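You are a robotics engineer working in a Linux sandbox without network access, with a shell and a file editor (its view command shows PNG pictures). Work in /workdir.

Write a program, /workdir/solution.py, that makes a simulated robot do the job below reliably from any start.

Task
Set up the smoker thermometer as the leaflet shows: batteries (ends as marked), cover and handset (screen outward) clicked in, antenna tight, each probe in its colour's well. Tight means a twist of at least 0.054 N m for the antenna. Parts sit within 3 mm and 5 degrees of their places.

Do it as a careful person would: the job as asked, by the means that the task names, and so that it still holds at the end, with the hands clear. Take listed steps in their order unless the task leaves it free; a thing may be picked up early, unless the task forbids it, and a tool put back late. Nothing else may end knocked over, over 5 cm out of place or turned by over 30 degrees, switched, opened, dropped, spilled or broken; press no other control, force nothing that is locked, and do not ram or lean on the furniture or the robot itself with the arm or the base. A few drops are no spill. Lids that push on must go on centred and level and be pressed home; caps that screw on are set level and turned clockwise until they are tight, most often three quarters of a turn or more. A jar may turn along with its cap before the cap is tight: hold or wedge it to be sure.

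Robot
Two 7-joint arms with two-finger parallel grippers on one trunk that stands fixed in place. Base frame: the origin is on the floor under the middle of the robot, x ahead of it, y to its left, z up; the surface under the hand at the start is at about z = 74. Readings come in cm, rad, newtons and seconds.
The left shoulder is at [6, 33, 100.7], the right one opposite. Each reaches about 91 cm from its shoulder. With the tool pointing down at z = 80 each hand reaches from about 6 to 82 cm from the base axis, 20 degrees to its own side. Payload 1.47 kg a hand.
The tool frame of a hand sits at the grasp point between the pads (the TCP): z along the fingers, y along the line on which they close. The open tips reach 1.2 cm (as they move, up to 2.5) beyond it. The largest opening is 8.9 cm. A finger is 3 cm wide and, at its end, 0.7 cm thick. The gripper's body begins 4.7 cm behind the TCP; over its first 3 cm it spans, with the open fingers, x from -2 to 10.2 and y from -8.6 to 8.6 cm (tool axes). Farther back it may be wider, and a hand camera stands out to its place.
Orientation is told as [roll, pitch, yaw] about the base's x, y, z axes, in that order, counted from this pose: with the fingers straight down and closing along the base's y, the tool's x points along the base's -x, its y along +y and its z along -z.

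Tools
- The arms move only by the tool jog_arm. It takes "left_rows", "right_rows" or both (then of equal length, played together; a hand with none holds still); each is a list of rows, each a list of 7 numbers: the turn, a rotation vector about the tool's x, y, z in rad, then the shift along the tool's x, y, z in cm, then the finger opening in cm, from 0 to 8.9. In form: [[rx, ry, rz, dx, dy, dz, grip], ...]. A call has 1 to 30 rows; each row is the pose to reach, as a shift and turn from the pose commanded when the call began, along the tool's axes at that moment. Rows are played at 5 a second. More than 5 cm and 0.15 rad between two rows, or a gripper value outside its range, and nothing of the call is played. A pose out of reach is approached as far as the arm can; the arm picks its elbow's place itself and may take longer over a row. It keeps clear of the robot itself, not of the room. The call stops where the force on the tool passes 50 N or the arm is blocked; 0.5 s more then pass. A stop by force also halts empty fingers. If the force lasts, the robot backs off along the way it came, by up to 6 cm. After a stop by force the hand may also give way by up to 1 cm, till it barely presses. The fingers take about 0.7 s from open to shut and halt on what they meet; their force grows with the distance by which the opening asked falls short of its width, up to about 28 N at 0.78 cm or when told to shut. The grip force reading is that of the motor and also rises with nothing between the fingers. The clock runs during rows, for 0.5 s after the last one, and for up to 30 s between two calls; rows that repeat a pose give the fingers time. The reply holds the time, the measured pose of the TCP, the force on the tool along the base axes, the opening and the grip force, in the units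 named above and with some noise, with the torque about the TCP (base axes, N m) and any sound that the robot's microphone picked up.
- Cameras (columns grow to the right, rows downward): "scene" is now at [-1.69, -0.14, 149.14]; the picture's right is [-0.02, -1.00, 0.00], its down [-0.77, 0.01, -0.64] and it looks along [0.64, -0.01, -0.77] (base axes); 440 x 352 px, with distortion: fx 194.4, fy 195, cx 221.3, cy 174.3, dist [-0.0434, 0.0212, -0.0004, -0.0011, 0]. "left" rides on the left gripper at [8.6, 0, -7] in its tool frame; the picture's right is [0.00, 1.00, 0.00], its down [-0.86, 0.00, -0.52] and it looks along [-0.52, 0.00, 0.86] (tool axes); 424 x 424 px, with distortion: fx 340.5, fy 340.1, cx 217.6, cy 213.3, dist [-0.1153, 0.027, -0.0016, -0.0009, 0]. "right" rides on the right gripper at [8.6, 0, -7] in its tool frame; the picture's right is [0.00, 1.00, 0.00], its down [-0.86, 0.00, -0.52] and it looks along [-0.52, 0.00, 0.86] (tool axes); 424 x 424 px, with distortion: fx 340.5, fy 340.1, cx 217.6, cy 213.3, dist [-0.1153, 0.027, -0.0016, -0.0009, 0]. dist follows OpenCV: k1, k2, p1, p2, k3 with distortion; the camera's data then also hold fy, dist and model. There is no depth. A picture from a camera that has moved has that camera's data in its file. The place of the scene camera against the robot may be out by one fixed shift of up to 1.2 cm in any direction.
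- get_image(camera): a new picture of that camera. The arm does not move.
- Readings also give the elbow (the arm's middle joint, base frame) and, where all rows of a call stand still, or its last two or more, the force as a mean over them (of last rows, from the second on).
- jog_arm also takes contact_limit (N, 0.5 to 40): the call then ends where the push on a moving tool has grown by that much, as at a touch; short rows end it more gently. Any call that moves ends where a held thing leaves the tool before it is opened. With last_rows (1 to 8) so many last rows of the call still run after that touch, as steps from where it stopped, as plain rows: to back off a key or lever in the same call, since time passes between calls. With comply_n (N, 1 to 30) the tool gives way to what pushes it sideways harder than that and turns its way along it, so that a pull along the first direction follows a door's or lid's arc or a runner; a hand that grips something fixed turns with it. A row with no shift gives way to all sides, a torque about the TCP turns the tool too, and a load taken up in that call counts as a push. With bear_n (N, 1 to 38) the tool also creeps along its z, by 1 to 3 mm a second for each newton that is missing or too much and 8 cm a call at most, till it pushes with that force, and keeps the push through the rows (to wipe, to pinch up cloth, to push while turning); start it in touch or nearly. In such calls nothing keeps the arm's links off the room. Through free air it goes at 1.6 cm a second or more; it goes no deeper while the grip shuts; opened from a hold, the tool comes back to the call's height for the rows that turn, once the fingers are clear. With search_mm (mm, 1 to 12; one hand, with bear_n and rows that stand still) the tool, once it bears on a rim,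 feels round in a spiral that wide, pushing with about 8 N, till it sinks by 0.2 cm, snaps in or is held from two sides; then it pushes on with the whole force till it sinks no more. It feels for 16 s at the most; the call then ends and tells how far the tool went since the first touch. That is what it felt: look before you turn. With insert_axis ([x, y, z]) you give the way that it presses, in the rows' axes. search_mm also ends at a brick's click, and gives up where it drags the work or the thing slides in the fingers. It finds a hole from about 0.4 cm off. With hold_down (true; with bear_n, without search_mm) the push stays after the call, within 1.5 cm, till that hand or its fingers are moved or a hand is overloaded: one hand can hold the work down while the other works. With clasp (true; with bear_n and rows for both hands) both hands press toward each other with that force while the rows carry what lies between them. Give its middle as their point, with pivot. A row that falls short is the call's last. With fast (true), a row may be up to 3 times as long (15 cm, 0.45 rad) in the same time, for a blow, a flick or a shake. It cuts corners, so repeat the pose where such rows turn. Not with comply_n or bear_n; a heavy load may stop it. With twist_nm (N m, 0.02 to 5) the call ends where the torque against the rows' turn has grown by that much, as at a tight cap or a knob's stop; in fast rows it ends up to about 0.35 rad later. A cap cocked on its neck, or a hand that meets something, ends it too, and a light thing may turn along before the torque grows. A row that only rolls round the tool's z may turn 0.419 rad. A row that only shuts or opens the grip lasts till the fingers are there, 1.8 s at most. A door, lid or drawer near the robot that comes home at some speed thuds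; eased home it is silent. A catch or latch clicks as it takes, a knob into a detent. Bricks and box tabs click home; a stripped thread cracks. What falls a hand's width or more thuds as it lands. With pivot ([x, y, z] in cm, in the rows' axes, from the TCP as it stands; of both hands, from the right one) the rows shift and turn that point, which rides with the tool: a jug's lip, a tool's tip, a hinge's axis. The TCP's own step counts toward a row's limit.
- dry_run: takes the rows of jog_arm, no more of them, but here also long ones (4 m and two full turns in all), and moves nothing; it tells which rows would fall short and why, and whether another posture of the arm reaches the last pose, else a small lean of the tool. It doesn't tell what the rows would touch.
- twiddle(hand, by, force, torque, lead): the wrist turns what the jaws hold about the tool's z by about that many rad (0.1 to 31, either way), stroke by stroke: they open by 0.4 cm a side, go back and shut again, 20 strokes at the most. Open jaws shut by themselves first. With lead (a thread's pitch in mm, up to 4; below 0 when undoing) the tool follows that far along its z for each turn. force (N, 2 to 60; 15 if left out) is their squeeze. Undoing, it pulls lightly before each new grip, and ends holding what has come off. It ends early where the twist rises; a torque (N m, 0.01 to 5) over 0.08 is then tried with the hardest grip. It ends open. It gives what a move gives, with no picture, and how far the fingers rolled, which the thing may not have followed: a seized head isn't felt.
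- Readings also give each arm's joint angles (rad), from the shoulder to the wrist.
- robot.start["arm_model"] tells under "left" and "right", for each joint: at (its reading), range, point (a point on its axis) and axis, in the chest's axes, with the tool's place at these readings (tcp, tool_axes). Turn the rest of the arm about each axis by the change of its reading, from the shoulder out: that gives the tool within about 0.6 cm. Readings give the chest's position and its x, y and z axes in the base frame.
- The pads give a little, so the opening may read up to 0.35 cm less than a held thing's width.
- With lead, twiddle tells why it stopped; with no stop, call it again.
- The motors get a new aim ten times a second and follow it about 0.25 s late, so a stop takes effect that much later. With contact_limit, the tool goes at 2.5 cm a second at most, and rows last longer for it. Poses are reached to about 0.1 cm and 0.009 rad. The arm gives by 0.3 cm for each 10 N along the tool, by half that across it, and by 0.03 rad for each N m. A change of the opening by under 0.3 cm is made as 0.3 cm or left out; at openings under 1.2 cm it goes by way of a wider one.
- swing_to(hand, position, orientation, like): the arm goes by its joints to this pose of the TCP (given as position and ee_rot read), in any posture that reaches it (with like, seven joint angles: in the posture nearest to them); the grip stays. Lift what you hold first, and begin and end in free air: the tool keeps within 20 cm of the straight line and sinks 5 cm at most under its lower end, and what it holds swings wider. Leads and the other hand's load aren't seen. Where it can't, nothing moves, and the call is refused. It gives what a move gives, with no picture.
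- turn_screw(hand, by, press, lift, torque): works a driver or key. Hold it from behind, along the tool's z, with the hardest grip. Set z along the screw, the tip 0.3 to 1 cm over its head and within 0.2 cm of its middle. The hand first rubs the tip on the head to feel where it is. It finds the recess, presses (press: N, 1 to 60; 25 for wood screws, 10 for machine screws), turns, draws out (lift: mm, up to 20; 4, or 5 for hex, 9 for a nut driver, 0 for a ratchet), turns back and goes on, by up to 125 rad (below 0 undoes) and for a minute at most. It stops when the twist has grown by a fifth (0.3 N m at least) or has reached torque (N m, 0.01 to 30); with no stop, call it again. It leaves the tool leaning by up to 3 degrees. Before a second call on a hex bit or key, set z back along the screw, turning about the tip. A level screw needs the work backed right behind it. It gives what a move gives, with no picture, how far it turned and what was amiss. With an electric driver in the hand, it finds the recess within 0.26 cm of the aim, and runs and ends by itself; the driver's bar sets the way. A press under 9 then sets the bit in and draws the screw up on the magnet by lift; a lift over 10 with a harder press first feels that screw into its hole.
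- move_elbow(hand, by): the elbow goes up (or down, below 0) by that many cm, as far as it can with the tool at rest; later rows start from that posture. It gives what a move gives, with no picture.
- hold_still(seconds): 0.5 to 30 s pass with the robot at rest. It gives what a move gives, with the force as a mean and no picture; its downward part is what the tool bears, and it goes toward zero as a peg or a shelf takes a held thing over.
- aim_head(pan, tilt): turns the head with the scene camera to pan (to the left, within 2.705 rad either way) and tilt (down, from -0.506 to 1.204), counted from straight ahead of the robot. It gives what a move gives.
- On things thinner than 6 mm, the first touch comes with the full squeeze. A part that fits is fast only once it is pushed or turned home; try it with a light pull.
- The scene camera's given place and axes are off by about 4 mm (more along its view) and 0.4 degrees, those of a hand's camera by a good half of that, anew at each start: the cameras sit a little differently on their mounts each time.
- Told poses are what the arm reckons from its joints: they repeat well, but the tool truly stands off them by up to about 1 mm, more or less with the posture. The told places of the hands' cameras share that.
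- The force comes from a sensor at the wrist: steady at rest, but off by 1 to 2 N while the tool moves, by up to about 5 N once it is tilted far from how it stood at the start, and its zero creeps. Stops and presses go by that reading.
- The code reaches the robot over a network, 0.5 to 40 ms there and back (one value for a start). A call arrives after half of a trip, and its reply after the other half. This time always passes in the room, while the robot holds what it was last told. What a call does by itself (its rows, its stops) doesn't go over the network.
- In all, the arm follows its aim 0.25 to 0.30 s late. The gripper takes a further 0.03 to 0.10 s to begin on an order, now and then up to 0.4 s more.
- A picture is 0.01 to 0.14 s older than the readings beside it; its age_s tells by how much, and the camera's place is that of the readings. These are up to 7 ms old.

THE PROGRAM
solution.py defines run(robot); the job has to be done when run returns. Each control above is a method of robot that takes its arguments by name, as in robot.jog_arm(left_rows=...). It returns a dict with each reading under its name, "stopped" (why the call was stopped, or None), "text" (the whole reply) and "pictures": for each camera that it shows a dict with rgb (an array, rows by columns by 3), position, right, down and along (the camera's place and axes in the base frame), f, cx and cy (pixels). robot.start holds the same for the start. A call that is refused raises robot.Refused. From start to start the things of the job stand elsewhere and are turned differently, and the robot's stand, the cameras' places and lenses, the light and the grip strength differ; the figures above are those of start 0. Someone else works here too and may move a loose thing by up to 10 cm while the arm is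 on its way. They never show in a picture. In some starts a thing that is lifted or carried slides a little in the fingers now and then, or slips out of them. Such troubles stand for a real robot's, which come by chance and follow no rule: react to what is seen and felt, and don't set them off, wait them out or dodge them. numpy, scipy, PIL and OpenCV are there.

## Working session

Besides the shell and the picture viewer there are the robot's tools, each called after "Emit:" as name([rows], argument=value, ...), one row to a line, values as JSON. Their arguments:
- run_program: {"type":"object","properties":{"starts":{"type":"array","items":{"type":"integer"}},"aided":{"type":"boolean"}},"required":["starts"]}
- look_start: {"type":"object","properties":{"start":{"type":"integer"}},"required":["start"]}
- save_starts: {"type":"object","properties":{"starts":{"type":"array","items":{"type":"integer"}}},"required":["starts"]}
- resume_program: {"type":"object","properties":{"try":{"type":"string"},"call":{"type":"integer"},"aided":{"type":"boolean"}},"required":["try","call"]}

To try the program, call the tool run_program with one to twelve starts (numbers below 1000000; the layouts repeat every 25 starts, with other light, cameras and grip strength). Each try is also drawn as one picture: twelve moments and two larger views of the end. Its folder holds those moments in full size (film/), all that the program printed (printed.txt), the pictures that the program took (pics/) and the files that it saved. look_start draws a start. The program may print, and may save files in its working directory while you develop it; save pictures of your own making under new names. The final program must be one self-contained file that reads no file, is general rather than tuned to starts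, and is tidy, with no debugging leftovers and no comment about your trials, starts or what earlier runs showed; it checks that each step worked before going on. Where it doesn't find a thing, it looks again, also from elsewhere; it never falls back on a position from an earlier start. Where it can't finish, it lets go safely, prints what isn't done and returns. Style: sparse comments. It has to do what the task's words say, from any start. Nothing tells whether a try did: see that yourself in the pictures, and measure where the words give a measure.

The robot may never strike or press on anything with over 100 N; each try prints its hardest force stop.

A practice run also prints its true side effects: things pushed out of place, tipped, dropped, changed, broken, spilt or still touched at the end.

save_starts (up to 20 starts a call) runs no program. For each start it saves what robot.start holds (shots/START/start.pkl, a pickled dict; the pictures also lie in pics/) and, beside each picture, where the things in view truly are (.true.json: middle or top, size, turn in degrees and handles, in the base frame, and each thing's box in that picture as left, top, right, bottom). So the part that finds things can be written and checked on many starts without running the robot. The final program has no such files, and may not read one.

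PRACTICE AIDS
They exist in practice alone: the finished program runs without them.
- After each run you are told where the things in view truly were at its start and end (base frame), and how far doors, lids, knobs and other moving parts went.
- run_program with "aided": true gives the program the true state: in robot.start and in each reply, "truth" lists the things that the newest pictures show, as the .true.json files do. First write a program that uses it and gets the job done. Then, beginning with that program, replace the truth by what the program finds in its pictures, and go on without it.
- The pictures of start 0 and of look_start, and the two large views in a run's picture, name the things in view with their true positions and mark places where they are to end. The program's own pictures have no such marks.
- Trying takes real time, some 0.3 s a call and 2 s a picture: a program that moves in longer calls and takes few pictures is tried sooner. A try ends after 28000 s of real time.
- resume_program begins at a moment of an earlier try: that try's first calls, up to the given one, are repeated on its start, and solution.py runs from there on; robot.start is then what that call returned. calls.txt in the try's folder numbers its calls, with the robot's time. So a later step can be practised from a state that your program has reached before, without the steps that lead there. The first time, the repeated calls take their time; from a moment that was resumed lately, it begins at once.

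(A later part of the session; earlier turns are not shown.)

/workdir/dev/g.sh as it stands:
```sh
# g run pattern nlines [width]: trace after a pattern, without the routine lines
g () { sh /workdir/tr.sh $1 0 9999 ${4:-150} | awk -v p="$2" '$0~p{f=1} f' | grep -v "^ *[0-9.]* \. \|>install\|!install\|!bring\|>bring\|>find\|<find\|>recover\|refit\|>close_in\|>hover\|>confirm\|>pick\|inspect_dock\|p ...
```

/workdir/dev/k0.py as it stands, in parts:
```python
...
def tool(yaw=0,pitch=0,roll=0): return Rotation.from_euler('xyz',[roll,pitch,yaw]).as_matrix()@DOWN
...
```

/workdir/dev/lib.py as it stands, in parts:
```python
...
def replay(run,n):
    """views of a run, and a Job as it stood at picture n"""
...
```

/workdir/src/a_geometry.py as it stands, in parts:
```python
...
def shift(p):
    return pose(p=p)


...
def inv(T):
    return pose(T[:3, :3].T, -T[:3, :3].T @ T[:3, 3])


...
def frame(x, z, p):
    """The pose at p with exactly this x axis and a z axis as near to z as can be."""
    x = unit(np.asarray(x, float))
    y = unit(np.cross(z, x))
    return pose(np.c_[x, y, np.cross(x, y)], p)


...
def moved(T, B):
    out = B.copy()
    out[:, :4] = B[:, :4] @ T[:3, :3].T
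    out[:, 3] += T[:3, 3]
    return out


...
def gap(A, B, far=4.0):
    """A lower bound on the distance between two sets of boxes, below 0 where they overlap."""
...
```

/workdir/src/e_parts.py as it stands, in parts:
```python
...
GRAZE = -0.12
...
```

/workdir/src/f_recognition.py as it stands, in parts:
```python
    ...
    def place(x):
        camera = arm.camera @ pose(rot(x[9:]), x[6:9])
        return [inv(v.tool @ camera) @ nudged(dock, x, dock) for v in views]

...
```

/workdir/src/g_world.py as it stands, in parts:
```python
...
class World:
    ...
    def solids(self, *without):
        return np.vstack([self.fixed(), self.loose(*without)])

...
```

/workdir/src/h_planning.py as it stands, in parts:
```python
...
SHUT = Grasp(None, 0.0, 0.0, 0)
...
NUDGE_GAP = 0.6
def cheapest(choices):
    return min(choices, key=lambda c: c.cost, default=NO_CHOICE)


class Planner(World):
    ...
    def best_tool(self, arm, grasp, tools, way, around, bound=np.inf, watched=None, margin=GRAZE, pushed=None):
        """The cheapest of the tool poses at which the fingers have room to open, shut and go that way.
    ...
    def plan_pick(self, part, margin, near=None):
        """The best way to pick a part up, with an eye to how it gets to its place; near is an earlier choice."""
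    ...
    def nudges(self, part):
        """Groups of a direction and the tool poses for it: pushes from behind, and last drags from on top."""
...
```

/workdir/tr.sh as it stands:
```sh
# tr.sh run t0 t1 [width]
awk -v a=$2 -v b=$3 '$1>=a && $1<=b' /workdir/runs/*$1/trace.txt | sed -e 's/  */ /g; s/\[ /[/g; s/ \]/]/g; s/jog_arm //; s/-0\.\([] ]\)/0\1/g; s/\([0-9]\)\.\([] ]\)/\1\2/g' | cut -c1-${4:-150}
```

```bash
cd /workdir; . dev/g.sh; for s in 419 494; do echo == $s; grep -n "plan_nudge" runs/053_start$s/trace.txt | head -3 | cut -c1-100; g 053_start$s "plan_nudge" 34; done
```

```text
== 419
219: 166.0    <plan_nudge [Choice(5.1 left T([77.25  2.83 77.31] x[-0.11 -0.71  0.7 ] z[ 0.13 -0.71 
248: 219.8    <plan_nudge [Choice(5.6 left T([77.15 -0.91 77.04] x[-0.38 -0.68  0.63] z[ 0.12 -0.71 
279: 256.5    <plan_nudge [Choice(5.9 left T([77.11 -1.06 77.11] x[-0.37 -0.68  0.63] z[ 0.12 -0.71 
 166.0 <plan_nudge [Choice(5.1 left T([77.25 2.83 77.31] z[0.13 -0.71 -0.7]) open 0.0),[0.09 -5.6 0],False] 
p25  199.2 <confirm None T([76.92 -3.01 74.7] z[-0.01 1 0])
 205.3 <close_in True 
 211.9 >inspect battery [77 -8.76 74.7] [T([77 -8.01 74.7] z[-0.01 1 0])]
p26 p27  219.8 <inspect True T([76.87 -6.77 74.65] z[0 1 0.03])
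 219.8 <plan_nudge [Choice(5.6 left T([77.15 -0.91 77.04] z[0.12 -0.71 -0.7]) open 0.0),[-0.01 -2.1 0],False] 
p28  235.9 <confirm None T([76.86 -6.79 74.7] z[0.01 1 0])
 243.2 <close_in True 
 247.2 >inspect battery [76.85 -9.04 74.7] [T([76.86 -8.29 74.7] z[0.01 1 0])]
p29 p30  256.5 <inspect True T([76.84 -6.92 74.72] z[0 1 0.03])
 256.5 <plan_nudge [Choice(5.9 left T([77.11 -1.06 77.11] z[0.12 -0.71 -0.7]) open 0.0),[0 -2.1 0],False] 
p31  272.4 <confirm None T([76.88 -6.96 74.7] z[0.01 1 0])
 279.4 <close_in True 
 283.4 >inspect battery [76.88 -9.21 74.7] [T([76.88 -8.46 74.7] z[0.01 1 0])]
p32 p33  294.1 <inspect True T([76.83 -7.15 74.7] z[0 1 0.04])
 294.1 >inspect battery [76.83 -7.9 74.67]
p34 p35  310.3 <inspect True T([76.96 -7.19 74.76] z[0 1 0.01])
 310.3 <plan_nudge [Choice(4.9 left T([77.1 -1.34 77.13] z[0.24 -0.71 -0.66]) open 0.0),[-0.01 -2.1 0],False] 
p36  324.6 !nudge Trouble('the battery is not where it was')
 324.6 !pick Trouble('the battery is not where it was')
p37 p38  334.8 >inspect battery [76.81 -7.86 76]
p39 p40  342.2 <inspect True T([76.92 -7.17 74.72] z[-0.02 1 0])
 342.2 <plan_nudge [Choice(6.4 left T([77.11 -1.31 77.19] z[0.12 -0.71 -0.7]) open 0.0),[0 -2.1 0.01],False] 
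p41  375.1 <confirm None T([76.81 -7.16 74.7] z[0.01 1 0])
 381.6 <close_in True 
 385.6 >inspect battery [76.81 -9.41 74.7] [T([76.82 -8.66 74.7] z[0.01 1 0])]
p42 p43  394.7 <inspect True T([76.84 -7.23 74.71] z[0 1 0.03])
 394.7 >inspect battery [76.83 -7.97 74.69]
p44 p45  408.9 <inspect True T([76.92 -7.27 74.82] z[-0.02 1 0.02])
 408.9 <plan_nudge [Choice(5.2 left T([76.93 -1.42 77.16] z[0.26 -0.7 -0.66]) open 0.0),[0.04 -2.1 0],False] 
p46  430.1 !nudge Trouble('the battery is not where it was')
 430.1 !pick Trouble('the battery is not where it was')
p47 p48  438.9 >inspect battery [76.83 -7.98 76]
p49 p50  446.2 <inspect True T([76.89 -7.3 74.75] z[0 1 0])
== 494
221: 175.7    <plan_nudge [Choice(5.1 left T([77.36  2.92 77.06] x[-0.11 -0.71  0.7 ] z[ 0.13 -0.7  
327: 320.7    <plan_nudge [Choice(5.9 left T([77.25 -0.87 77.11] x[-0.37 -0.68  0.63] z[ 0.12 -0.71 
 175.7 <plan_nudge [Choice(5.1 left T([77.36 2.92 77.06] z[0.13 -0.7 -0.7]) open 0.0),[0.1 -5.6 0],False] 
p26  209.5 <confirm None T([77.04 -3.01 74.7] z[-0.01 1 0])
 216.2 <close_in True 
 222.9 >inspect battery [77.13 -8.76 74.7] [T([77.12 -8.01 74.7] z[-0.01 1 0])]
p27 p28  230.9 <inspect True T([76.96 -6.67 74.63] z[0.02 1 0.02])
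 230.9 >inspect battery [76.95 -7.42 74.62]
p29 p30  245.6 <inspect True T([76.96 -6.76 74.67] z[0 1 -0.01])
 245.6 >inspect battery [76.96 -7.51 74.68]
p31 p32  260.0 <inspect False None
 260.0 !pick Trouble('no way to grasp the battery')
p33 p34  263.4 >inspect battery [76.86 -7.62 76]
p35 p36  270.4 <inspect True T([76.97 -6.77 74.76] z[0.02 1 -0.03])
 270.4 >inspect battery [76.95 -7.52 74.78]
p37 p38  290.1 <inspect True T([76.94 -6.7 74.68] z[0.01 1 0.03])
 290.1 >inspect battery [76.93 -7.45 74.66]
p39 p40  306.3 <inspect False None
 306.3 !pick Trouble('no way to grasp the battery')
p41 p42  313.6 >inspect battery [76.9 -7.55 76]
p43 p44  320.7 <inspect True T([76.94 -6.73 74.68] z[0.02 1 -0.02])
 320.7 <plan_nudge [Choice(5.9 left T([77.25 -0.87 77.11] z[0.12 -0.71 -0.7]) open 0.0),[0 -2.1 0.01],False] 
p45  335.0 <confirm None T([76.96 -6.71 74.7] z[0.01 1 0])
 341.5 <close_in True 
 345.7 >inspect battery [76.95 -8.96 74.7] [T([76.96 -8.21 74.7] z[0.01 1 0])]
p46 p47  355.0 <inspect True T([76.99 -7.01 74.61] z[0.02 1 0.02])
 355.0 >inspect battery [76.98 -7.75 74.6]
p48 p49  370.1 <inspect True T([76.99 -7.05 74.68] z[0.01 1 -0.01])
 370.1 >inspect battery [76.98 -7.8 74.69]
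p50 p51  385.5 <inspect False None
 385.5 !pick Trouble('no way to grasp the battery')
p52 p53  388.9 >inspect battery [76.89 -7.91 76]
p54 p55  396.0 <inspect True T([76.99 -7.05 74.65] z[0.02 1 -0.02])
 396.0 >inspect battery [76.97 -7.8 74.67]
p56 p57  415.1 <inspect True T([76.96 -7.02 74.63] z[0.02 1 0.03])
 415.1 >inspect battery [76.94 -7.77 74.61]
```

```bash
cd /workdir; . dev/g.sh; for s in 444 469; do echo == $s; g 053_start$s "plan_nudge" 45; done; cat src/b_models.py
```

```text
== 444
 157.6 <plan_nudge [Choice(4.8 left T([77 2.81 77.26] z[0.25 -0.7 -0.66]) open 0.0),[0.1 -5.6 0],False] 
p25  187.7 !nudge Trouble('the battery is not where it was')
 187.7 !pick Trouble('the battery is not where it was')
p26 p27  195.2 >inspect battery [76.8 -3.7 76]
p28 p29  199.0 <inspect True T([76.97 -3.01 74.65] z[0 1 0.03])
 199.0 <plan_nudge [Choice(2.7 left T([77.28 2.66 77.08] z[0.25 -0.52 -0.81]) open 0.0),[-0.31 -3.59 0.01],False] 
p30  215.5 <confirm None T([76.95 -3.02 74.7] z[0 1 0])
 222.8 <close_in True 
 227.8 >inspect battery [76.7 -6.76 74.7] [T([76.7 -6.01 74.7] z[0 1 0])]
p31 p32  236.5 <inspect True T([76.82 -4.55 74.67] z[0 1 0.03])
 236.5 <plan_nudge [Choice(5.0 left T([77.08 1.3 77.07] z[0.12 -0.71 -0.7]) open 0.0),[0 -3.6 0],False] 
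p33  252.0 <confirm None T([76.84 -4.53 74.7] z[0 1 0])
 258.6 <close_in True 
 264.0 >inspect battery [76.84 -8.28 74.7] [T([76.84 -7.53 74.7] z[0 1 0])]
p34 p35  272.2 <inspect True T([76.8 -6.23 74.73] z[0 1 0.04])
 272.2 <plan_nudge [Choice(5.3 left T([77.09 -0.36 77.1] z[0.12 -0.71 -0.7]) open 0.0),[-0.01 -2.1 0],False] 
p36  295.3 <close_in True 
 299.3 >inspect battery [76.79 -8.48 74.7] [T([76.8 -7.73 74.73] z[0 1 0.04])]
p37 p38  307.4 <inspect True T([76.8 -6.41 74.75] z[0 1 0.05])
 307.4 <plan_nudge [Choice(5.4 left T([77.09 -0.55 77.11] z[0.12 -0.71 -0.7]) open 0.0),[-0.01 -2.1 0],False] 
p39  323.9 <confirm None T([76.82 -6.42 74.7] z[0.01 1 0])
 330.6 <close_in True 
 334.6 >inspect battery [76.81 -8.67 74.7] [T([76.82 -7.92 74.7] z[0.01 1 0])]
p40 p41  342.8 <inspect True T([76.79 -6.53 74.82] z[0.01 1 0.04])
 342.8 <plan_nudge [Choice(8.3 left T([76.99 -0.67 77.12] z[0.23 -0.71 -0.66]) open 0.0),[-0.04 -3.6 0],False] 
p42  358.3 !nudge Trouble('the battery is not where it was')
 358.3 !pick Trouble('the battery is not where it was')
p43 p44  366.1 >inspect battery [76.68 -7.27 76]
p45 p46  369.9 <inspect True T([76.84 -6.55 74.71] z[0.01 1 0.04])
 369.9 <plan_nudge [Choice(5.3 left T([77.17 -0.69 77.09] z[0.11 -0.71 -0.7]) open 0.0),[-0.02 -2.1 0],False] 
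p47  385.7 <confirm None T([76.86 -6.54 74.7] z[0.02 1 0])
 392.9 <close_in True 
 396.9 >inspect battery [76.83 -8.79 74.7] [T([76.84 -8.04 74.7] z[0.02 1 0])]
p48 p49  405.1 <inspect True T([76.84 -6.72 74.7] z[0.02 1 0.03])
 405.1 >inspect battery [76.82 -7.47 74.68]
p50 p51  419.3 <inspect True T([76.98 -6.75 74.91] z[0.01 1 0.03])
 419.3 <plan_nudge [Choice(6.9 left T([77.24 -0.75 77.19] z[0.23 -0.71 -0.66]) open 0.0),[-0.05 -3.6 0],False] 
p52  446.3 <confirm None T([76.87 -6.76 74.7] z[-0.02 1 0])
 452.4 <close_in True 
 457.4 >inspect battery [76.84 -10.5 74.7] [T([76.83 -9.76 74.7] z[-0.02 1 0])]
p53 p54  467.3 <inspect True T([76.83 -8.35 74.75] z[0.01 1 0.05])
 467.3 >inspect battery [76.83 -9.1 74.71]
p55 p56  480.1 <inspect True T([77.11 -8.38 74.72] z[0.02 1 0])
 480.1 <plan_pick Choice(21.2 right T([77.75 -23.4 77.01] z[0.17 0 -0.98]) open 6.6) 
 480.1 <plan_nudge [Choice(6.5 right T([77.19 -4.44 77.13] z[0.17 0.26 -0.95]) open 0.0),[0.02 -15.6 0.04],False] 
== 469
 183.0 <plan_nudge [Choice(5.9 left T([77.07 2.89 77.14] z[0.15 -0.7 -0.7]) open 0.0),[0.2 -5.6 0],False] 
p29  219.8 <confirm None T([77 -2.96 74.27] z[-0.02 1 0.03])
 226.3 <close_in True 
 233.2 >inspect battery [77.04 -4.53 74.25] [T([77.03 -3.78 74.27] z[-0.02 1 0.03])]
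p30 p31  241.3 <inspect True T([77.15 -2.95 74.58] z[-0.03 1 0.07])
 241.3 !pick Trouble('no way to grasp the battery')
p32  253.0 >inspect battery [77.17 -3.7 74.53] [T([77.15 -2.95 74.58] z[-0.03 1 0.07])]
p33 p34  257.3 <inspect True T([77.07 -2.98 74.68] z[-0.03 1 0.07])
 257.3 <plan_nudge [Choice(8.5 left T([77.28 2.96 76.95] z[0.24 -0.71 -0.66]) open 0.0),[-0.02 -5.6 0],False] 
p35  294.3 <confirm None T([77.06 -2.97 74.7] z[-0.02 1 0])
 300.9 <close_in True 
 307.5 >inspect battery [77.06 -8.72 74.7] [T([77.05 -7.97 74.7] z[-0.02 1 0])]
p36 p37  318.2 <inspect True T([76.76 -6.47 74.68] z[0.04 1 0.04])
 318.2 >inspect battery [76.73 -7.21 74.65]
p38 p39  331.8 <inspect True T([76.89 -6.61 74.63] z[0.02 1 0])
 331.8 <plan_nudge [Choice(5.4 left T([77.54 -0.72 77.08] z[0.17 -0.73 -0.66]) open 0.0),[-0.2 -2.09 0],False] 
p40  352.3 <close_in True 
 356.3 >inspect battery [76.74 -8.85 74.63] [T([76.75 -8.1 74.63] z[0.02 1 0])]
p41 p42  364.7 <inspect True T([76.71 -6.52 74.8] z[-0.01 1 0.07])
 364.7 >inspect battery [76.72 -7.26 74.74]
p43 p44  377.7 <inspect True T([76.9 -6.8 74.82] z[0.02 1 -0.01])
 377.7 <plan_pick Choice(20.6 left T([77.64 4.2 76.83] z[0.26 -0.01 -0.97]) open 6.6) 
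 377.7 <plan_nudge [Choice(7.0 right T([77.05 -12.42 77.33] z[0.16 0.5 -0.85]) open 0.0),[0.25 11.6 0],False] 
p45  399.5 <confirm None T([76.83 -6.76 74.7] z[0 1 0])
 407.8 <close_in True 
 420.0 >inspect battery [77.07 3.48 74.7] [T([77.07 4.23 74.7] z[0 1 0])]
p46 p47  428.2 <inspect True T([76.82 3.16 74.71] z[0.01 1 0])
 428.2 <plan_pick Choice(20.9 left T([78.12 3.15 76.73] z[0.34 -0.01 -0.94]) open 6.6) 
 428.2 <plan_nudge [Choice(3.0 left T([75.72 2.98 78.36] z[0.29 -0.5 -0.81]) open 0.0),[3 -0.04 0],True] 
p48  448.7 <confirm None T([76.71 3.34 74.7] z[0 1 0])
 455.1 <close_in True 
 464.1 >inspect battery [79.29 2.45 74.7] [T([79.29 3.2 74.7] z[0 1 0])]
p49 p50  469.4 <inspect True T([78.1 3.18 74.76] z[-0.01 1 0.03])
 469.4 <plan_pick Choice(20.7 left T([78.37 3.12 76.95] z[0.34 0.03 -0.94]) open 6.6) 
p51  473.7 <confirm None T([78.17 3.2 74.7] z[0 1 0])
 473.7 <plan_pick Choice(19.8 left T([78.49 3.2 76.74] z[0.34 0 -0.94]) open 6.6) 
 479.0 <close_in True 
 479.0 >take left battery grasp T([78.49 3.2 76.74] z[0.34 0 -0.94])
 482.4 >insert left
 482.4 >line_up left
 482.4 <insert False 
 482.4 >lay_down left
 482.4 <plan_rest Choice(1.1 left T([43.26 -1.2 76.48] z[0 0 -1]) open 6.2) 
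 495.4 >let_go left 1.20
 497.7 >inspect battery [44.28 -0.45 74.74] [T([44.28 -1.2 74.74] z[0 -1 0])]


# ---------------------------------------------------------------- shapes

OPEN = 8.9


def tip_reach(width):
    """How far the fingertips stand beyond the TCP."""
    return np.sqrt(5.5 ** 2 - (width / 2 - 0.9) ** 2) - 3.0


@lru_cache(256)
def gripper(wide, narrow=None):
    """Boxes round the gripper while its opening goes from wide to narrow."""
    narrow = wide if narrow is None else narrow
    tip, back = tip_reach(narrow), tip_reach(wide)
    spans = [(-2, 3.2, -5.3, 5.3, -7.7, -4.7), (-3.8, 3.8, -5.3, 5.3, -15, -7.7), (-4.3, 4.3, -4.3, 4.3, -22, -15),
             (7.5, 11.4, -1.6, 1.6, -9.8, -6.1), (3.2, 9, -1.2, 1.2, -12.5, -8), (-5.7, -3.2, -1.8, 1.8, -11.7, -7.8)]
    for s in (-1, 1):
        inner, outer = s * narrow / 2, s * wide / 2
        spans += [(-1.5, 1.5, inner, outer + s * 0.7, back - 1.2, tip),
                  (-1.5, 1.5, inner, outer + s * 1.3, back - 4.3, tip - 1.2),
                  (-1, 1, inner, outer + s * 3, back - 6, tip - 4.3),
                  (-0.8, 0.8, inner, s * (5.5 + 0.4 * wide), -8, -3.3)]
    return boxes(*spans)


BOARD_THICKNESS = 1.2
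DECK, TOWER_TOP = 2.8, 10.5
SLOTS, BAY_Y, BAY_FLOOR = (2.7, -2.7, 0.0), 4.5, 1.2
WELLS = {colour: np.array([4.3, -1.45 - 2.9 * i, TOWER_TOP])
         for i, colour in enumerate(('red', 'yellow', 'green', 'blue'))}
STUD = np.array([4.0, 9.8, DECK])
POCKET = np.array([-3.0, -5.85, DECK])

DOCK_BASE = boxes((-6, 6, -11.5, 1.9, 0, DECK), (-6, 6, 7.15, 11.5, 0, DECK), (-6, -4.6, 1.9, 7.15, 0, DECK),
                  (4.6, 6, 1.9, 7.15, 0, DECK), (-6, 6, 1.9, 7.15, 0, BAY_FLOOR))
DOCK_TOP = boxes((2.58, 6, -11.5, -0.05, DECK, TOWER_TOP), (-4.38, -1.65, -9.1, -2.6, DECK, 4.33),
                 (3.75, 4.25, 9.55, 10.05, DECK, 3.7))
WELL_MARKS = {colour: boxes((x - 1.3, x + 1.3, y - 1.3, y + 1.3, z - 0.1, z), (2.5, 2.6, y - 1, y + 1, 8.4, 10.2))
              for colour, (x, y, z) in WELLS.items()}
FLOORS = boxes((-12, 12, -31, 31, -BOARD_THICKNESS, 0), (-150, 150, -150, 150, -20, -BOARD_THICKNESS))
WALLS = boxes((-150, 150, 65, 150, -20, 150), (38, 150, -150, 150, -20, 150), (17, 150, -150, 150, 70, 150))
UNEXPLORED = boxes((0, 150, -99, 99, 0, TABLE_Z + 16), (72, 150, -99, 99, 0, TABLE_Z + 28), (0, 150, 55, 99, 0, 200))
FIXTURES = boxes((3.1, 5.9, -30.2, -14.9, 0, 9.15), (6.7, 10.3, 15.7, 19.3, 0, 1.3),
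                 (-5.5, -4.7, -24, -18, 0, 1), (-8.3, -7.5, -24, -18, 0, 1),
                 *[(x + a, x + b, y - 0.23, y + 0.23, 0, z) for x in (-7.1, -2.1, 2.9) for y in (15.6, 19.4)
                   for a, b, z in ((-1.15, -0.75, 1.47), (-0.75, 0.75, 0.35), (0.75, 1.15, 1.47))])

# The leaflet's frame lies under its ridge; its printed side faces -x.
LEAFLET_FACE = frame([0, -1, 0], [-26.5, 0, 9.65], [-4.825, 0, 13.25])
LEAFLET = np.vstack([moved(LEAFLET_FACE, boxes((-21, 21, -14.1, 14.1, -6, 0))), boxes((0, 9.65, -21, 21, 0, 26.5))])

# Where to look for loose parts, and where to lay one down, in the board's frame.
AREAS = [(-3, 25), (11, 10), (-4, -23), (-14, 2), (-20, 26), (-20, -26), (14, 32), (12, -14), (0, 46), (0, -46),
         (-28, 0)]
RESTING_PLACES = [(-20, y) for y in (0, 8, -8, 16, -16, 24, -24)]

# Directions in RGB along which a piece stands out from its surroundings.
TONES = {'dark': (-1, -1, -1), 'light': (1, 1, 1), 'paper': (0, 0.3, 1),
         'red': (1, -0.6, -0.4), 'yellow': (0.15, 0.4, -1), 'green': (-0.6, 1, -0.4), 'blue': (-0.7, -0.1, 1),
         'orange': (0.6, -1, 0.3), 'any': (0, 0, 0), 'faint': (0, 0, 0), 'needle': (0, 0, 0)}
# Ranges of hue, saturation and value.
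SHADES = {'red': [((-15, 0.42, 50), (10, 1, 999))], 'orange': [((10, 0.5, 45), (24.5, 1, 999))],
          'yellow': [((39, 0.62, 70), (70, 1, 999)), ((35, 0.82, 55), (70, 1, 999))],
          'green': [((90, 0.25, 25), (170, 1, 999))], 'blue': [((200, 0.35, 45), (245, 1, 999))],
          'paper': [((-30, 0, 90), (330, 0.3, 999))],
          'dark': [((-30, 0, 0), (330, 0.36, 85)), ((-30, 0, 0), (330, 1, 42))]}

Piece = namedtuple('Piece', 'points tone normal mute spacing')
Band = namedtuple('Band', 'radius z0 z1 tone')
Body = namedtuple('Body', 'pieces blocks')


def solid(points, tone, mute=None, spacing=6):
    """A convex piece; edges between muted points are left out."""
    points = np.array(points, float).reshape(-1, 3)
    return Piece(points, tone, None, mute(points) if mute else np.zeros(len(points), bool), spacing)


def block(span, tone, mute=None, spacing=6):
    return solid(corners(boxes(span)), tone, mute, spacing)


def patch(points, tone, normal=Z):
    return solid(points, tone)._replace(normal=normal)


def ring(radius, middle, n=24):
    angles = np.arange(n) * 2 * np.pi / n
    return middle + radius * np.c_[np.cos(angles), np.sin(angles), 0 * angles]


def lathe(*profile):
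    return np.vstack([ring(radius, z * Z) for radius, z in profile])


def chamfered(B, by):
    return np.vstack([corners(grown(B, -inset))[0] for inset in by * (1 - np.eye(3))])


def oblong(x0, x1, y0, y1, z):
    return [(x, y, z) for x in (x0, x1) for y in (y0, y1)]


def dock_body(bay_open=True):
    pieces = [block((-6, 6, -11.5, 11.5, 0.3, DECK), 'dark', lambda P: P[:, 2] < 1, 12),
              block((2.58, 6, -11.5, -0.05, DECK, TOWER_TOP), 'dark', None, 12)]
    for colour, well in WELLS.items():
        square = [(2.58, well[1] + y, z) for y in (-0.93, 0.93) for z in (8.49, 10.16)]
        pieces += [patch(ring(1.26, well), colour), patch(square, colour, -X)]
    if bay_open:
        pieces += [patch(oblong(x - 0.53, x + 0.53, 2.8, 6.3, BAY_FLOOR), 'light') for x in SLOTS]
        pieces.append(patch(oblong(-4.6, 4.6, 1.9, 7.15, DECK), 'dark'))
    return Body(pieces, np.vstack([DOCK_BASE, DOCK_TOP]))


def fingers(width):
    return grown(gripper(width)[6:], 0.2)
```

```bash
cd /workdir; cat src/e_parts.py | sed -n 1,130p; grep -n "GRAZE" src/*.py | head -5; cat dev/t52.py | head -30
```

```text
# ---------------------------------------------------------------- parts

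Grasp = namedtuple('Grasp', 'tool width opening cost')
GRAZE = -0.12
NEUTRAL, ORANGE = (0.3, 0.33, 0.37), (0.63, 0.27, 0.1)


def spins(step):
    return [turn(a * DEG * Z) for a in range(0, 360, step)]


def pinch(tip, direction, closing, width, spare, cost):
    """The grasp that has the middle of the fingertips at tip."""
    tool = frame(np.cross(closing, direction), direction, tip - tip_reach(width) * direction)
    return Grasp(tool, width, min(width + spare, OPEN), cost)


def end_grasps(width, heights, spare):
    """Grasps from the upper end of a rod; the fingers' lowest corner comes to one of the heights."""
    return [pinch((z + 1.5 * np.sin(tilt * DEG)) * Z, rot(tilt * DEG * Y) @ -Z, side * Y, width, spare,
                  tilt / 25 + rank / 2)
            for rank, z in enumerate(heights) for tilt in (0, 8, 16, 24, 32) for side in (1, -1)]


def cross_grasps(width, z0, z1, tilts, spares, depth=0.42):
    """Grasps across the stretch of a rod from z0 to z1."""
    out, line = [], np.outer(np.arange(z0, z1, 0.05), Z)
    for tilt, offset, side, spare in product(tilts, np.arange(-7, 8) * 0.4, (1, -1), spares):
        direction = rot(tilt * DEG * Y) @ -X
        tip = ((z0 + z1) / 2 + offset) * Z - (depth - 1.5 * abs(np.sin(tilt * DEG))) * X
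        grasp = pinch(tip, direction, side * Y, width, spare, 0)
        Q = apply(inv(grasp.tool), line)
        pinched = line[(abs(Q[:, 0]) < 1.5) & (Q[:, 2] < tip_reach(width)), 2]
        if len(pinched) > 16:
            cost = abs(pinched.mean() - (z0 + z1) / 2) / 2 + 30 / len(pinched) + 0.5 * (spare < max(spares))
            out.append(grasp._replace(cost=cost + 8 * (0.42 - depth)))
    return out


def length_grasps(length, middle, spares):
    """Grasps of a lying rod by its two ends."""
    return [pinch(np.array([-depth, offset, middle]), -X, side * Z, length, spare,
                  4 + abs(offset) + (spare < 1.5) - 5 * depth)
            for depth, offset, side, spare in product((0.45, 0.3, 0.15), (0, 0.5, -0.5, 1, -1), (1, -1), spares)]


def box_grasps(middle, half, costs, bite, tilts, spares, overhang=0.1):
    """Grasps of a box; costs holds the pairs of an approach direction and a closing axis."""
    out = []
    for (straight, closing), cost in costs.items():
        straight, closing = np.array(straight), np.array(closing)
        across = np.cross(straight, closing)
        depth, length, width = (half @ abs(a) for a in (straight, across, 2 * closing))
        room = int(max(length - 1.5 + overhang, 0) / 0.8)
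        for k, tilt, side, spare in product(range(-room, room + 1), tilts, (1, -1), spares):
            reach = min(bite - depth, depth - 0.3 - 1.5 * abs(np.sin(tilt * DEG)))
            direction = rot(tilt * DEG * closing) @ straight
            tip = middle + reach * straight + 0.8 * k * across
            if length < 1.5:
                tip = tip + 0.5 * bite * np.tan(tilt * DEG) * np.cross(closing, straight)
            out.append(pinch(tip, direction, side * closing, width, spare,
                             cost + abs(k) / 2 + abs(tilt) / 25 + 0.5 * (spare < max(spares))))
    return out


class Part:
    """A loose part.

    core: the corners of the piece by whose tone it is found; shape: boxes round it; rests: the ways
    it may lie, the safest first; flip_axes: half turns that leave the core as it is; marks: points,
    with the way they face and their colour, that tell those flips apart; turns: turns about z that
    change nothing; seat: its place in the dock's frame; entry and rim: its height over the seat when
    it has gone in freely and when it has missed; play: how far it may be off and still go in; snug:
    its opening has to be felt for; proof: the likeness that shows it to be seated.

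    While the job runs it lies at place, or at held in the tool frame of its holder. lead: where to
    search for it; stands: its holders on the board; source: where it was picked up; margin: the
    clearance that a grasp has to have; faint: it lies on something of its own tone; failed: the tool
    poses that did not get it; awkward: the arms and grasps with which it had to be laid down again.
    """
    turns, marks, round, large, snug, proof = [np.eye(4)], [], False, False, False, 0.6

    def __init__(self, name, seat, lead):
        self.name, self.seat, self.lead = name, seat, np.array(lead, float)
        self.place = self.holder = self.held = self.source = None
        self.stands, self.views, self.failed, self.awkward = [], [], [], []
        self.done = self.clicked = self.faint = False
        self.margin = GRAZE
        self.middle = (self.core.min(0) + self.core.max(0)) / 2
        self.flips = [shift(self.middle) @ turn(np.pi * axis) @ shift(-self.middle) for axis in self.flip_axes]

    @property
    def pose(self):
        return self.holder.aim @ self.held if self.holder else self.place

    @property
    def two_faced(self):
        """Whether it may lie flipped with hardly any change in its outline."""
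        return bool(self.marks) or self.large

    @property
    def bulk(self):
        """The boxes that count when the part is pushed about."""
        return self.shape

    def keep_clearer(self):
        self.margin = max(self.margin, 0) + 0.15

    def facing(self, T):
        """The way that the side faces from which the part has to be seen, if there is one."""
        return None

    def levelled(self, T):
        """The same pose, for a round part with its y axis level."""
        if not self.round:
            return T
        y = np.cross(Z, T[:3, 2]) if abs(T[2, 2]) < 0.995 else Y
        return frame(np.cross(y, T[:3, 2]), T[:3, 2], T[:3, 3])


class Battery(Part):
    """Its z axis points to the white plus end."""
    tone, round, turns, flip_axes = 'green', True, spins(5), [0 * Y, Y]
    core = lathe((0.7, -2.5), (0.7, 1.0))
    shape = boxes((-0.7, 0.7, -0.7, 0.7, -2.5, 2.5))
    body = Body([Band(0.7, -2.5, 1.0, 'green'), Band(0.7, 1.0, 2.45, 'any')], boxes())
    marks = [(p, unit(p * [1, 1, 0]), NEUTRAL) for p in lathe((0.7, 1.4), (0.7, 1.7), (0.7, 2.0))]
    rests = [rot(90 * DEG * Y)]
src/e_parts.py:6:GRAZE = -0.12
src/e_parts.py:90:        self.margin = GRAZE
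src/h_planning.py:19:    def best_tool(self, arm, grasp, tools, way, around, bound=np.inf, watched=None, margin=GRAZE, pushed=None):
src/i_job.py:101:        part.source, part.margin = (part.place, rise), GRAZE
src/i_job.py:115:                elif part.margin == GRAZE:
from lib import *
def truth(v,name):
    return [t for t in (v.truth or []) if name in t['name']]
for run,a,b in (('049_start269',67,68),):
    V,J=replay(run,b);p=part=[q for q in J.parts if q.name=='red probe'][0];p.place=None;p.holder=None
    t=truth(V[a],'red')[0]
    spot=np.array(t['centre'])
    T=recognise(p,[V[a],V[b]],spot,6,[],J.screens(p),J.ground,J.lookalikes(p,False))
    p.place=T;print(run,'board',J.board[:3,3],'leaflet',J.leaflet[1,3],J.leaflet[1,0])
    start, around = part.place, J.solids(part);bulk=part.bulk
    for dragging, ways in J.nudges(part):
        for direction,tools in ways:
            out=[]
            for length in (1.5,3,5,8,11,15,20):
                way = (3 if dragging else length + NUDGE_GAP) * direction
                swept = [moved(shift(u * direction) @ start, bulk) for u in np.arange(length + 0.6)]
                g=gap(np.vstack(swept), np.vstack([around, J.floors]))
                if g<-.3: out.append('%s:swept %.2f'%(length,g));break
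                plan=cheapest(J.best_tool(arm, SHUT, tools, way, around, pushed=None if dragging else moved(start,part.shape)) for arm in J.arms)
                if not plan.arm: out.append('%s:notool'%length);break
                part.place = shift(length * direction) @ start
                h=J.plan_pick(part,.1);part.place=start
                out.append('%s:%s'%(length,'%.1f'%h.cost))
            print(dragging,direction,len(tools),out)
```

```bash
cd /workdir/dev; cat > t60.py <<'E'
from lib import *
for run,n in (('053_start419',25),('053_start494',26)):
    V,J=replay(run,n)
    p=[b for b in J.parts[:3] if b.place is not None and b.place[0,3]>75][0]
    L=inv(J.board)@p.place; print(run,L[:3,3],'leaflet',(inv(J.board)@np.r_[J.leaflet[0,3],1])[:3], J.leaflet[1,1])
    for y in range(-28,27,2):
        row=''
        for x in (12.7,13.5):
          for m in (GRAZE,0.1,0.25):
            p.place=J.board@shift([x-L[0,3],y-L[1,3],-0.5-L[2,3]])@L
            c=J.plan_pick(p,m)
            row+=' %5.1f%s%.0f'%(c.cost,c.arm.side[0],c.grasp.opening) if c.arm else '    -   '
          row+=' |'
        print(y,row,flush=True)
E
time python t60.py
```

```text
053_start419 [12.714 -2.619 -0.315] leaflet [24.722 -0.109 11.022] [ 0.086  0.996 -0.003]
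-28   18.6r7  18.6r7  18.6r7 |  18.2r7  18.2r7  18.2r7 |
-26   18.7r7  18.7r7  18.7r7 |  18.3r7  18.3r7  18.3r7 |
-24   19.9r7  19.9r7  20.4r7 |  20.9r7    -       -    |
-22     -       -       -    |    -       -       -    |
-20     -       -       -    |    -       -       -    |
-18     -       -       -    |    -       -       -    |
-16     -       -       -    |    -       -       -    |
-14     -       -       -    |    -       -       -    |
-12     -       -       -    |    -       -       -    |
-10     -       -       -    |    -       -       -    |
-8     -       -       -    |    -       -       -    |
-6     -       -       -    |    -       -       -    |
-4     -       -       -    |    -       -       -    |
-2     -       -       -    |    -       -       -    |
0     -       -       -    |    -       -       -    |
2     -       -       -    |  22.0l7  22.0l7  22.0l7 |
4     -       -       -    |  21.2l7  21.2l7  21.2l7 |
6     -       -       -    |  20.0l7  20.0l7  20.0l7 |
8     -       -       -    |  20.0l7  20.0l7  20.0l7 |
10     -       -       -    |  19.6l7  19.6l7  19.6l7 |
12     -       -       -    |  20.7l7  20.7l7  20.7l7 |
14     -       -       -    |  20.3l7  20.3l7  20.3l7 |
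16     -       -       -    |  20.0l7  20.0l7  20.0l7 |
18     -       -       -    |  22.6l7    -       -    |
20     -       -       -    |  21.0l7  21.0l7    -    |
22     -       -       -    |  19.8l7  19.8l7  20.3l7 |
24   18.9l7  18.9l7  18.9l7 |  18.5l7  18.5l7  18.5l7 |
26   18.6l7  18.6l7  18.6l7 |  18.1l7  18.1l7  18.1l7 |
053_start494 [12.805 -2.448 -0.611] leaflet [24.755 -0.274 11.025] [ 0.088  0.996 -0.003]
-28   18.5r7  18.5r7  18.5r7 |  18.0r7  18.0r7  18.0r7 |
-26   18.8r7  18.8r7  18.8r7 |  18.0r7  18.0r7  18.0r7 |
-24   19.6r7  19.6r7  19.6r7 |  20.3r7  20.5r7    -    |
-22     -       -       -    |    -       -       -    |
-20     -       -       -    |    -       -       -    |
-18     -       -       -    |    -       -       -    |
-16     -       -       -    |    -       -       -    |
-14     -       -       -    |    -       -       -    |
-12     -       -       -    |    -       -       -    |
-10     -       -       -    |    -       -       -    |
-8     -       -       -    |    -       -       -    |
-6     -       -       -    |    -       -       -    |
-4     -       -       -    |    -       -       -    |
-2     -       -       -    |    -       -       -    |
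0     -       -       -    |    -       -       -    |
2     -       -       -    |  21.9l7  21.9l7    -    |
4     -       -       -    |  20.6l7  20.6l7  20.6l7 |
6     -       -       -    |  19.4l7  19.4l7  19.4l7 |
8     -       -       -    |  19.2l7  19.2l7  19.2l7 |
10     -       -       -    |  19.4l7  19.4l7  19.4l7 |
12     -       -       -    |  21.0l7  21.0l7  21.4l7 |
14     -       -       -    |  20.4l7  20.4l7  20.4l7 |
16     -       -       -    |  20.0l7  20.0l7  20.0l7 |
18     -       -       -    |  19.6l7  19.6l7  19.7l7 |
20     -       -       -    |  21.0l7  21.0l7    -    |
22     -       -       -    |  20.1l7  20.1l7  20.3l7 |
24   19.0l7  19.0l7  19.0l7 |  18.2l7  18.2l7  18.2l7 |
26   18.7l7  18.7l7  18.7l7 |  17.7l7  17.7l7  17.7l7 |
real	8m44.489s
user	8m44.055s
sys	0m0.392s
```

```bash
cd /workdir/dev; nproc; cat > t61.py <<'E'
from lib import *
from multiprocessing import Pool
def job(a):
    run,n,y=a
    V,J=replay(run,n)
    part=[b for b in J.parts[:3] if b.place is not None and b.place[0,3]>75][0]
    L=inv(J.board)@part.place
    start=part.place=J.board@frame(-Z,Y,(12.7,y,-0.5))
    around=J.solids(part);txt='%s y %s: '%(run,y)
    for dragging, ways in J.nudges(part):
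        for direction,tools in ways:
            last='-'
            for length in ((1.5,3,5,8,11,15,20,26,32) if not dragging else (1.5,)):
                way = (3 if dragging else length + NUDGE_GAP) * direction
                swept = [moved(shift(u * direction) @ start, part.bulk) for u in np.arange(length + 0.6)]
                if gap(np.vstack(swept), np.vstack([around, J.floors]))<-.3: last+='s';break
                plan=cheapest(J.best_tool(arm, SHUT, tools, way, around, pushed=None if dragging else moved(start,part.shape)) for arm in J.arms)
                if not plan.arm: break
                last='%s%s(%.1f z%s)'%(length,plan.arm.side[0],plan.cost,plan.tool[:3,2].round(1))
            if last!='-s': txt+=' %s%s %s;'%('drag' if dragging else '',direction[:2].round(2),last)
    return txt
with Pool(4) as p:
    for t in p.imap(job,[('053_start494',26,y) for y in (-14,-10,-8,-6,-4,-2.5,0,3,8,14)]): print(t,flush=True)
E
time OMP_NUM_THREADS=1 python t61.py
```

```text
2
053_start494 y -14:  [-0.  1.] 8r(5.9 z[ 0.2  0.3 -1. ]); [ 0. -1.] -; [1. 0.] -; [0.09 1.  ] 1.5r(5.6 z[ 0.1  0.7 -0.7]); [-0.09 -1.  ] -; drag[1. 0.] -;
053_start494 y -10:  [-0.  1.] 3r(6.0 z[ 0.2  0.3 -1. ]); [ 0. -1.] -; [1. 0.] -; [0.09 1.  ] -; [-0.09 -1.  ] -; drag[1. 0.] -;
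053_start494 y -8:  [-0.  1.] 1.5r(6.0 z[ 0.2  0.3 -1. ]); [ 0. -1.] -; [1. 0.] -; [0.09 1.  ] -; [-0.09 -1.  ] -; drag[1. 0.] -;
053_start494 y -6:  [-0.  1.] -; [ 0. -1.] 1.5l(4.4 z[ 0.2 -0.7 -0.7]); [1. 0.] -; [0.09 1.  ] -; [-0.09 -1.  ] -; drag[1. 0.] -;
053_start494 y -4:  [-0.  1.] 11r(11.2 z[ 0.1  0.7 -0.7]); [ 0. -1.] 3l(4.3 z[ 0.2 -0.7 -0.7]); [1. 0.] -; [0.09 1.  ] -; [-0.09 -1.  ] 3l(8.9 z[ 0.2 -0.7 -0.7])s; drag[1. 0.] -;
053_start494 y -2.5:  [-0.  1.] 11r(7.9 z[ 0.1  0.7 -0.7]); [ 0. -1.] 5l(9.5 z[ 0.1 -0.7 -0.7]); [1. 0.] -; [0.09 1.  ] -; [-0.09 -1.  ] 3l(3.4 z[ 0.3 -0.5 -0.8])s; drag[1. 0.] -;
053_start494 y 0:  [-0.  1.] 8r(6.6 z[ 0.1  0.7 -0.7]); [ 0. -1.] 5l(4.1 z[ 0.2 -0.5 -0.9]); [1. 0.] -; [0.09 1.  ] -; [-0.09 -1.  ] 3l(3.1 z[ 0.3 -0.3 -0.9])s; drag[1. 0.] 1.5l(4.2 z[ 0.4 -0.7 -0.6]);
053_start494 y 3:  [-0.  1.] 5r(6.7 z[ 0.1  0.7 -0.7]); [ 0. -1.] 8l(9.1 z[ 0.3 -0.5 -0.8]); [1. 0.] -; [0.09 1.  ] -; [-0.09 -1.  ] 3l(2.8 z[ 0.5 -0.3 -0.8])s; drag[1. 0.] 1.5l(3.1 z[ 0.3 -0.5 -0.8]);
053_start494 y 8:  [-0.  1.] 5l(3.5 z[ 0.2 -0.3 -1. ]); [ 0. -1.] 8l(7.9 z[ 0.3  0.  -0.9]); [1. 0.] -; [0.09 1.  ] -; [-0.09 -1.  ] 3l(3.2 z[ 0.2 -0.  -1. ])s; drag[1. 0.] 1.5l(2.4 z[ 0.3 -0.3 -0.9]);
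053_start494 y 14:  [-0.  1.] 8l(7.9 z[ 0.3  0.3 -0.9]); [ 0. -1.] 3l(2.9 z[ 0.2 -0.5 -0.9]); [1. 0.] -; [0.09 1.  ] 8l(5.9 z[ 0.4  0.2 -0.9]); [-0.09 -1.  ] 3l(4.2 z[ 0.1 -0.5 -0.9])s; drag[1. 0.] 1.5l(3.3 z[ 0.3 -0.3 -0.9]);
real	0m30.767s
user	0m56.245s
sys	0m1.649s
```

```bash
cd /workdir; cat src/a_geometry.py | sed -n 1,171p; sed -n 130,200p src/e_parts.py
```

```text
"""Sets up the smoker thermometer: batteries, cover, antenna, probes, handset.

Lengths are in cm. Poses are 4x4 matrices. The dock's and the board's frames have their origin on
the board's top under the dock's middle, x toward the well tower and y toward the battery bay.
"""
from collections import namedtuple
from functools import lru_cache
from itertools import product

import cv2
import numpy as np
from scipy.spatial.transform import Rotation

X, Y, Z = np.eye(3)
DOWN = np.diag([-1.0, 1.0, -1.0])
DEG = np.pi / 180
TABLE_Z = 74.0


class Trouble(Exception):
    """A step did not work."""


class Slipped(Trouble):
    """A held part left the fingers."""


class Refusal(Trouble):
    """The robot refused a call and did not move."""


class DockMoved(Trouble):
    """The dock has to be looked for anew."""


class Lost(Trouble):
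    """A part was looked for everywhere in vain."""


MISHAPS = Trouble, ValueError, cv2.error


# ---------------------------------------------------------------- geometry

def unit(v):
    return v / (np.linalg.norm(v, axis=-1, keepdims=True) + 1e-12)


def rot(v):
    return cv2.Rodrigues(np.asarray(v, float))[0]


def rotvec(R):
    return Rotation.from_matrix(R[:3, :3]).as_rotvec()


def pose(R=np.eye(3), p=(0, 0, 0)):
    T = np.eye(4)
    T[:3, :3], T[:3, 3] = R, p
    return T


def shift(p):
    return pose(p=p)


def raised(T, height):
    return shift(height * Z) @ T


def turn(v):
    return pose(rot(v))


def inv(T):
    return pose(T[:3, :3].T, -T[:3, :3].T @ T[:3, 3])


def apply(T, P):
    return np.asarray(P, float) @ T[:3, :3].T + T[:3, 3]


def frame(x, z, p):
    """The pose at p with exactly this x axis and a z axis as near to z as can be."""
    x = unit(np.asarray(x, float))
    y = unit(np.cross(z, x))
    return pose(np.c_[x, y, np.cross(x, y)], p)


def pointing_down(yaw, pitch=0.0, roll=0.0):
    return rot(yaw * Z) @ rot(pitch * Y) @ rot(roll * X) @ DOWN


def roll_pitch_yaw(T):
    yaw = heading(T[:3, :3] @ DOWN)
    R = rot(-yaw * Z) @ T[:3, :3] @ DOWN
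    return [float(a) for a in (np.arctan2(-R[1, 2], R[1, 1]), np.arctan2(-R[2, 0], R[0, 0]), yaw)]


def heading(T):
    return np.arctan2(T[1, 0], T[0, 0])


def angle_between(A, B):
    return np.arccos(np.clip((np.trace(A[:3, :3].T @ B[:3, :3]) - 1) / 2, -1, 1))


def distance(A, B):
    return np.linalg.norm(A[:3, 3] - B[:3, 3])


def lean(T):
    """How far a tool leans from pointing straight down."""
    return np.arccos(np.clip(-T[2, 2], -1, 1))


def boxes(*spans):
    """Boxes from (x0, x1, y0, y1, z0, z1); each is held as three axes, a middle and half sizes."""
    S = np.array(spans, float).reshape(-1, 3, 2)
    axes = np.broadcast_to(np.eye(3), (len(S), 3, 3))
    return np.concatenate([axes, S.mean(2)[:, None], abs(np.diff(S))[:, None, :, 0] / 2], 1)


def moved(T, B):
    out = B.copy()
    out[:, :4] = B[:, :4] @ T[:3, :3].T
    out[:, 3] += T[:3, 3]
    return out


def grown(B, margin):
    out = B.copy()
    out[:, 4] += margin
    return out


def corners(B):
    signs = np.array(list(product((-1, 1), repeat=3)))
    return B[:, None, 3] + (signs * B[:, None, 4]) @ B[:, :3]


def gap(A, B, far=4.0):
    """A lower bound on the distance between two sets of boxes, below 0 where they overlap."""
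    d = B[None, :, 3] - A[:, None, 3]
    reach_a, reach_b = (abs(S[:, :3] * S[:, 4, :, None]).sum(1) for S in (A, B))
    i, j = np.nonzero((abs(d) - reach_a[:, None] - reach_b[None]).max(2) < far)
    if not len(i):
        return far
    a, b = A[i], B[j]
    crossed = unit(np.cross(a[:, :3, None], b[:, None, :3]).reshape(-1, 9, 3) + 1e-6 * Z)
    axes = np.concatenate([a[:, :3], b[:, :3], crossed], 1)
    apart = abs(axes @ d[i, j][:, :, None])
    for s in (a, b):
        apart -= abs(axes @ s[:, :3].transpose(0, 2, 1)) @ s[:, 4, :, None]
    return min(far, apart.max(1).min())


def ray_hits(origins, directions, B):
    """How far each ray runs till it enters each box and till it leaves it."""
    o = np.einsum('bij,nbj->nbi', B[:, :3], np.atleast_2d(origins)[:, None] - B[:, 3])
    d = np.einsum('bij,nj->nbi', B[:, :3], np.atleast_2d(directions))
    d = np.where(abs(d) < 1e-9, 1e-9, d)
    a, b = (-B[:, 4] - o) / d, (B[:, 4] - o) / d
    return np.minimum(a, b).max(2), np.maximum(a, b).min(2)


def hidden(P, eye, B):
    P = np.atleast_2d(P)
    enter, leave = ray_hits(P, unit(eye - P), B)
    way = np.linalg.norm(eye - P, axis=1)[:, None]
    return ((leave > np.maximum(enter, 0) + 0.08) & (enter < way)).any(1)
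    rests = [rot(90 * DEG * Y)]
    grasps = (cross_grasps(1.4, -2.4, 2.4, (0, 8, -8, 18, -18, 30, -30, 45, -45), (1.5, 0.6))
              + cross_grasps(1.4, -2.4, 2.4, (0, 12, -12), (0.9,), 0.24) + length_grasps(5.0, 0, (1.6, 0.8)))
    entry, rim, play = 0.55, 1.5, 0.14


class Cover(Part):
    """Its x axis is the long one and its tab points along z."""
    tone, large, turns, flip_axes = 'dark', True, [np.eye(4), turn(np.pi * Z)], [0 * X, X]
    shape = boxes((-5, 5, -3, 3, -0.1, 0.1), (-1.7, 1.7, -0.7, 0.7, 0.1, 1.4),
                  (4.2, 4.55, -2.55, 2.55, -0.8, -0.1), (-4.55, -4.2, -2.55, 2.55, -0.8, -0.1))
    core = corners(shape)[0]
    body = Body([solid(P, 'any' if i == 1 else 'dark') for i, P in enumerate(corners(shape))], shape)
    rests = [np.eye(3), rot(25 * DEG * X), rot(-25 * DEG * X)]
    grasps = (box_grasps(0.75 * Z, shape[1, 4], {((0, 0, -1), (0, 1, 0)): 0, ((0, 0, -1), (1, 0, 0)): 1},
                         1.0, (0, 8, -8, 16, -16), (2.4, 1.2))
              + box_grasps(0 * Z, np.array([4, 3, 1.0]), {((0, 0, 1), (0, 1, 0)): 2}, 1.4, (0,), (2.4,)))
    entry, rim, play, snug = 0.13, 0.72, 0.2, True


class Antenna(Part):
    """Its origin is at the threaded end."""
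    tone, round, turns, flip_axes = 'dark', True, spins(10), [0 * Y, Y]
    core = lathe((0.63, 0), (0.63, 7.8))
    shape = boxes((-0.9, 0.9, -0.9, 0.9, 0, 2.3), (-0.63, 0.63, -0.63, 0.63, 2.3, 7.8))
    body = Body([solid(lathe((0.9, 0), (0.9, 2.2), (0.63, 2.7)), 'dark', None, 4),
                 solid(lathe((0.63, 2.2), (0.63, 7.2), (0.4, 7.8)), 'dark', None, 4)], boxes())
    rests = [rot(93 * DEG * Y), np.eye(3)]
    grasps = end_grasps(1.27, (4.4, 3.2), 2.2) + cross_grasps(1.27, 2.8, 7.2, range(-60, 46, 15), (1.6, 0.6))
    grasps = [g for g in grasps if gap(moved(g.tool, gripper(g.width)), boxes((-0.9, 0.9, -0.9, 0.9, 0, 2.5))) > 0]
    grasps += cross_grasps(1.8, 0.2, 2.2, range(-45, 46, 15), (1.6, 0.6), 0.25) + length_grasps(7.8, 3.9, (0.9,))
    entry, rim, play, snug = 0.5, 0.9, 0.2, True


class Probe(Part):
    """Its origin is at the needle's point."""
    round, turns, flip_axes = True, spins(10), [0 * Y, Y]
    core = lathe((0.45, 8.8), (0.75, 9.0), (0.75, 11.7), (0.5, 12.1))
    shape = boxes((-0.75, 0.75, -0.75, 0.75, 8.8, 12.1), (-0.2, 0.2, -0.2, 0.2, 0, 8.8))
    bulk = shape[:1]
    rests = [rot(86 * DEG * Y), np.eye(3)]
    grasps = (end_grasps(1.5, (9.4,), 1.2) + cross_grasps(1.5, 9, 11.7, range(-45, 46, 15), (1.6, 0.6))
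              + cross_grasps(1.5, 9, 11.7, range(-45, 46, 15), (0.7,), 0.2))
    entry, rim, play, proof = 0.0, 8.8, 0.3, 0.3

    def __init__(self, colour):
        super().__init__(f'{colour} probe', shift(WELLS[colour] - 8.8 * Z), (4.5, -22.5, 10.8))
        self.tone = colour
        self.stands = [shift([4.5, -16.5 - 4 * k, 0.4]) for k in range(4)]
        needle = solid(lathe((0.02, 0), (0.2, 0.8), (0.2, 8.8)), 'needle', lambda P: P[:, 2] > 8, 4)
        self.body = Body([solid(self.core, colour, None, 4), needle], boxes((-0.55, 0.55, -0.55, 0.55, 9, 11.7)))


class Handset(Part):
    """Its screen faces -x and lies toward +z, above the buttons."""
    tone, large, flip_axes = 'orange', True, [0 * X, X, Y, Z]
    shape = boxes((-0.9, 0.9, -2.8, 2.8, -3.9, 3.9))
    core = chamfered(shape, 0.2)
    body = Body([solid(core, 'orange')], boxes())
    marks = [(np.array([x, y, z]), np.sign(x) * X, NEUTRAL if x < 0 < z else ORANGE)
             for x in (-0.9, 0.9) for y in (-0.8, 0.8) for z in (-2.2, -1.9, 1.9, 2.2)]
    rests = [rot(90 * DEG * Y), np.eye(3), rot(90 * DEG * X)]
    grasps = box_grasps(0 * Z, shape[0, 4], {
        (tuple(s * d), tuple(c)): cost for s in (1, -1) for d, c, cost in (
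            (X, Y, 0), (Z, Y, 0), (X, Z, 1.5), (Z, X, 1), (Y, X, 1))}, 1.7, (0, 12, -12, 24, -24), (2.2, 1.0))
    grasps += box_grasps(0 * Z, shape[0, 4], {((s, 0, 0), (0, 1, 0)): 3 for s in (1, -1)},
                         1.1, (0, 12, -12), (0.8,), 1.7)
    entry, rim, play, snug = 0.1, 1.5, 0.2, True

    def facing(self, T):
        return -T[:3, 0]
```

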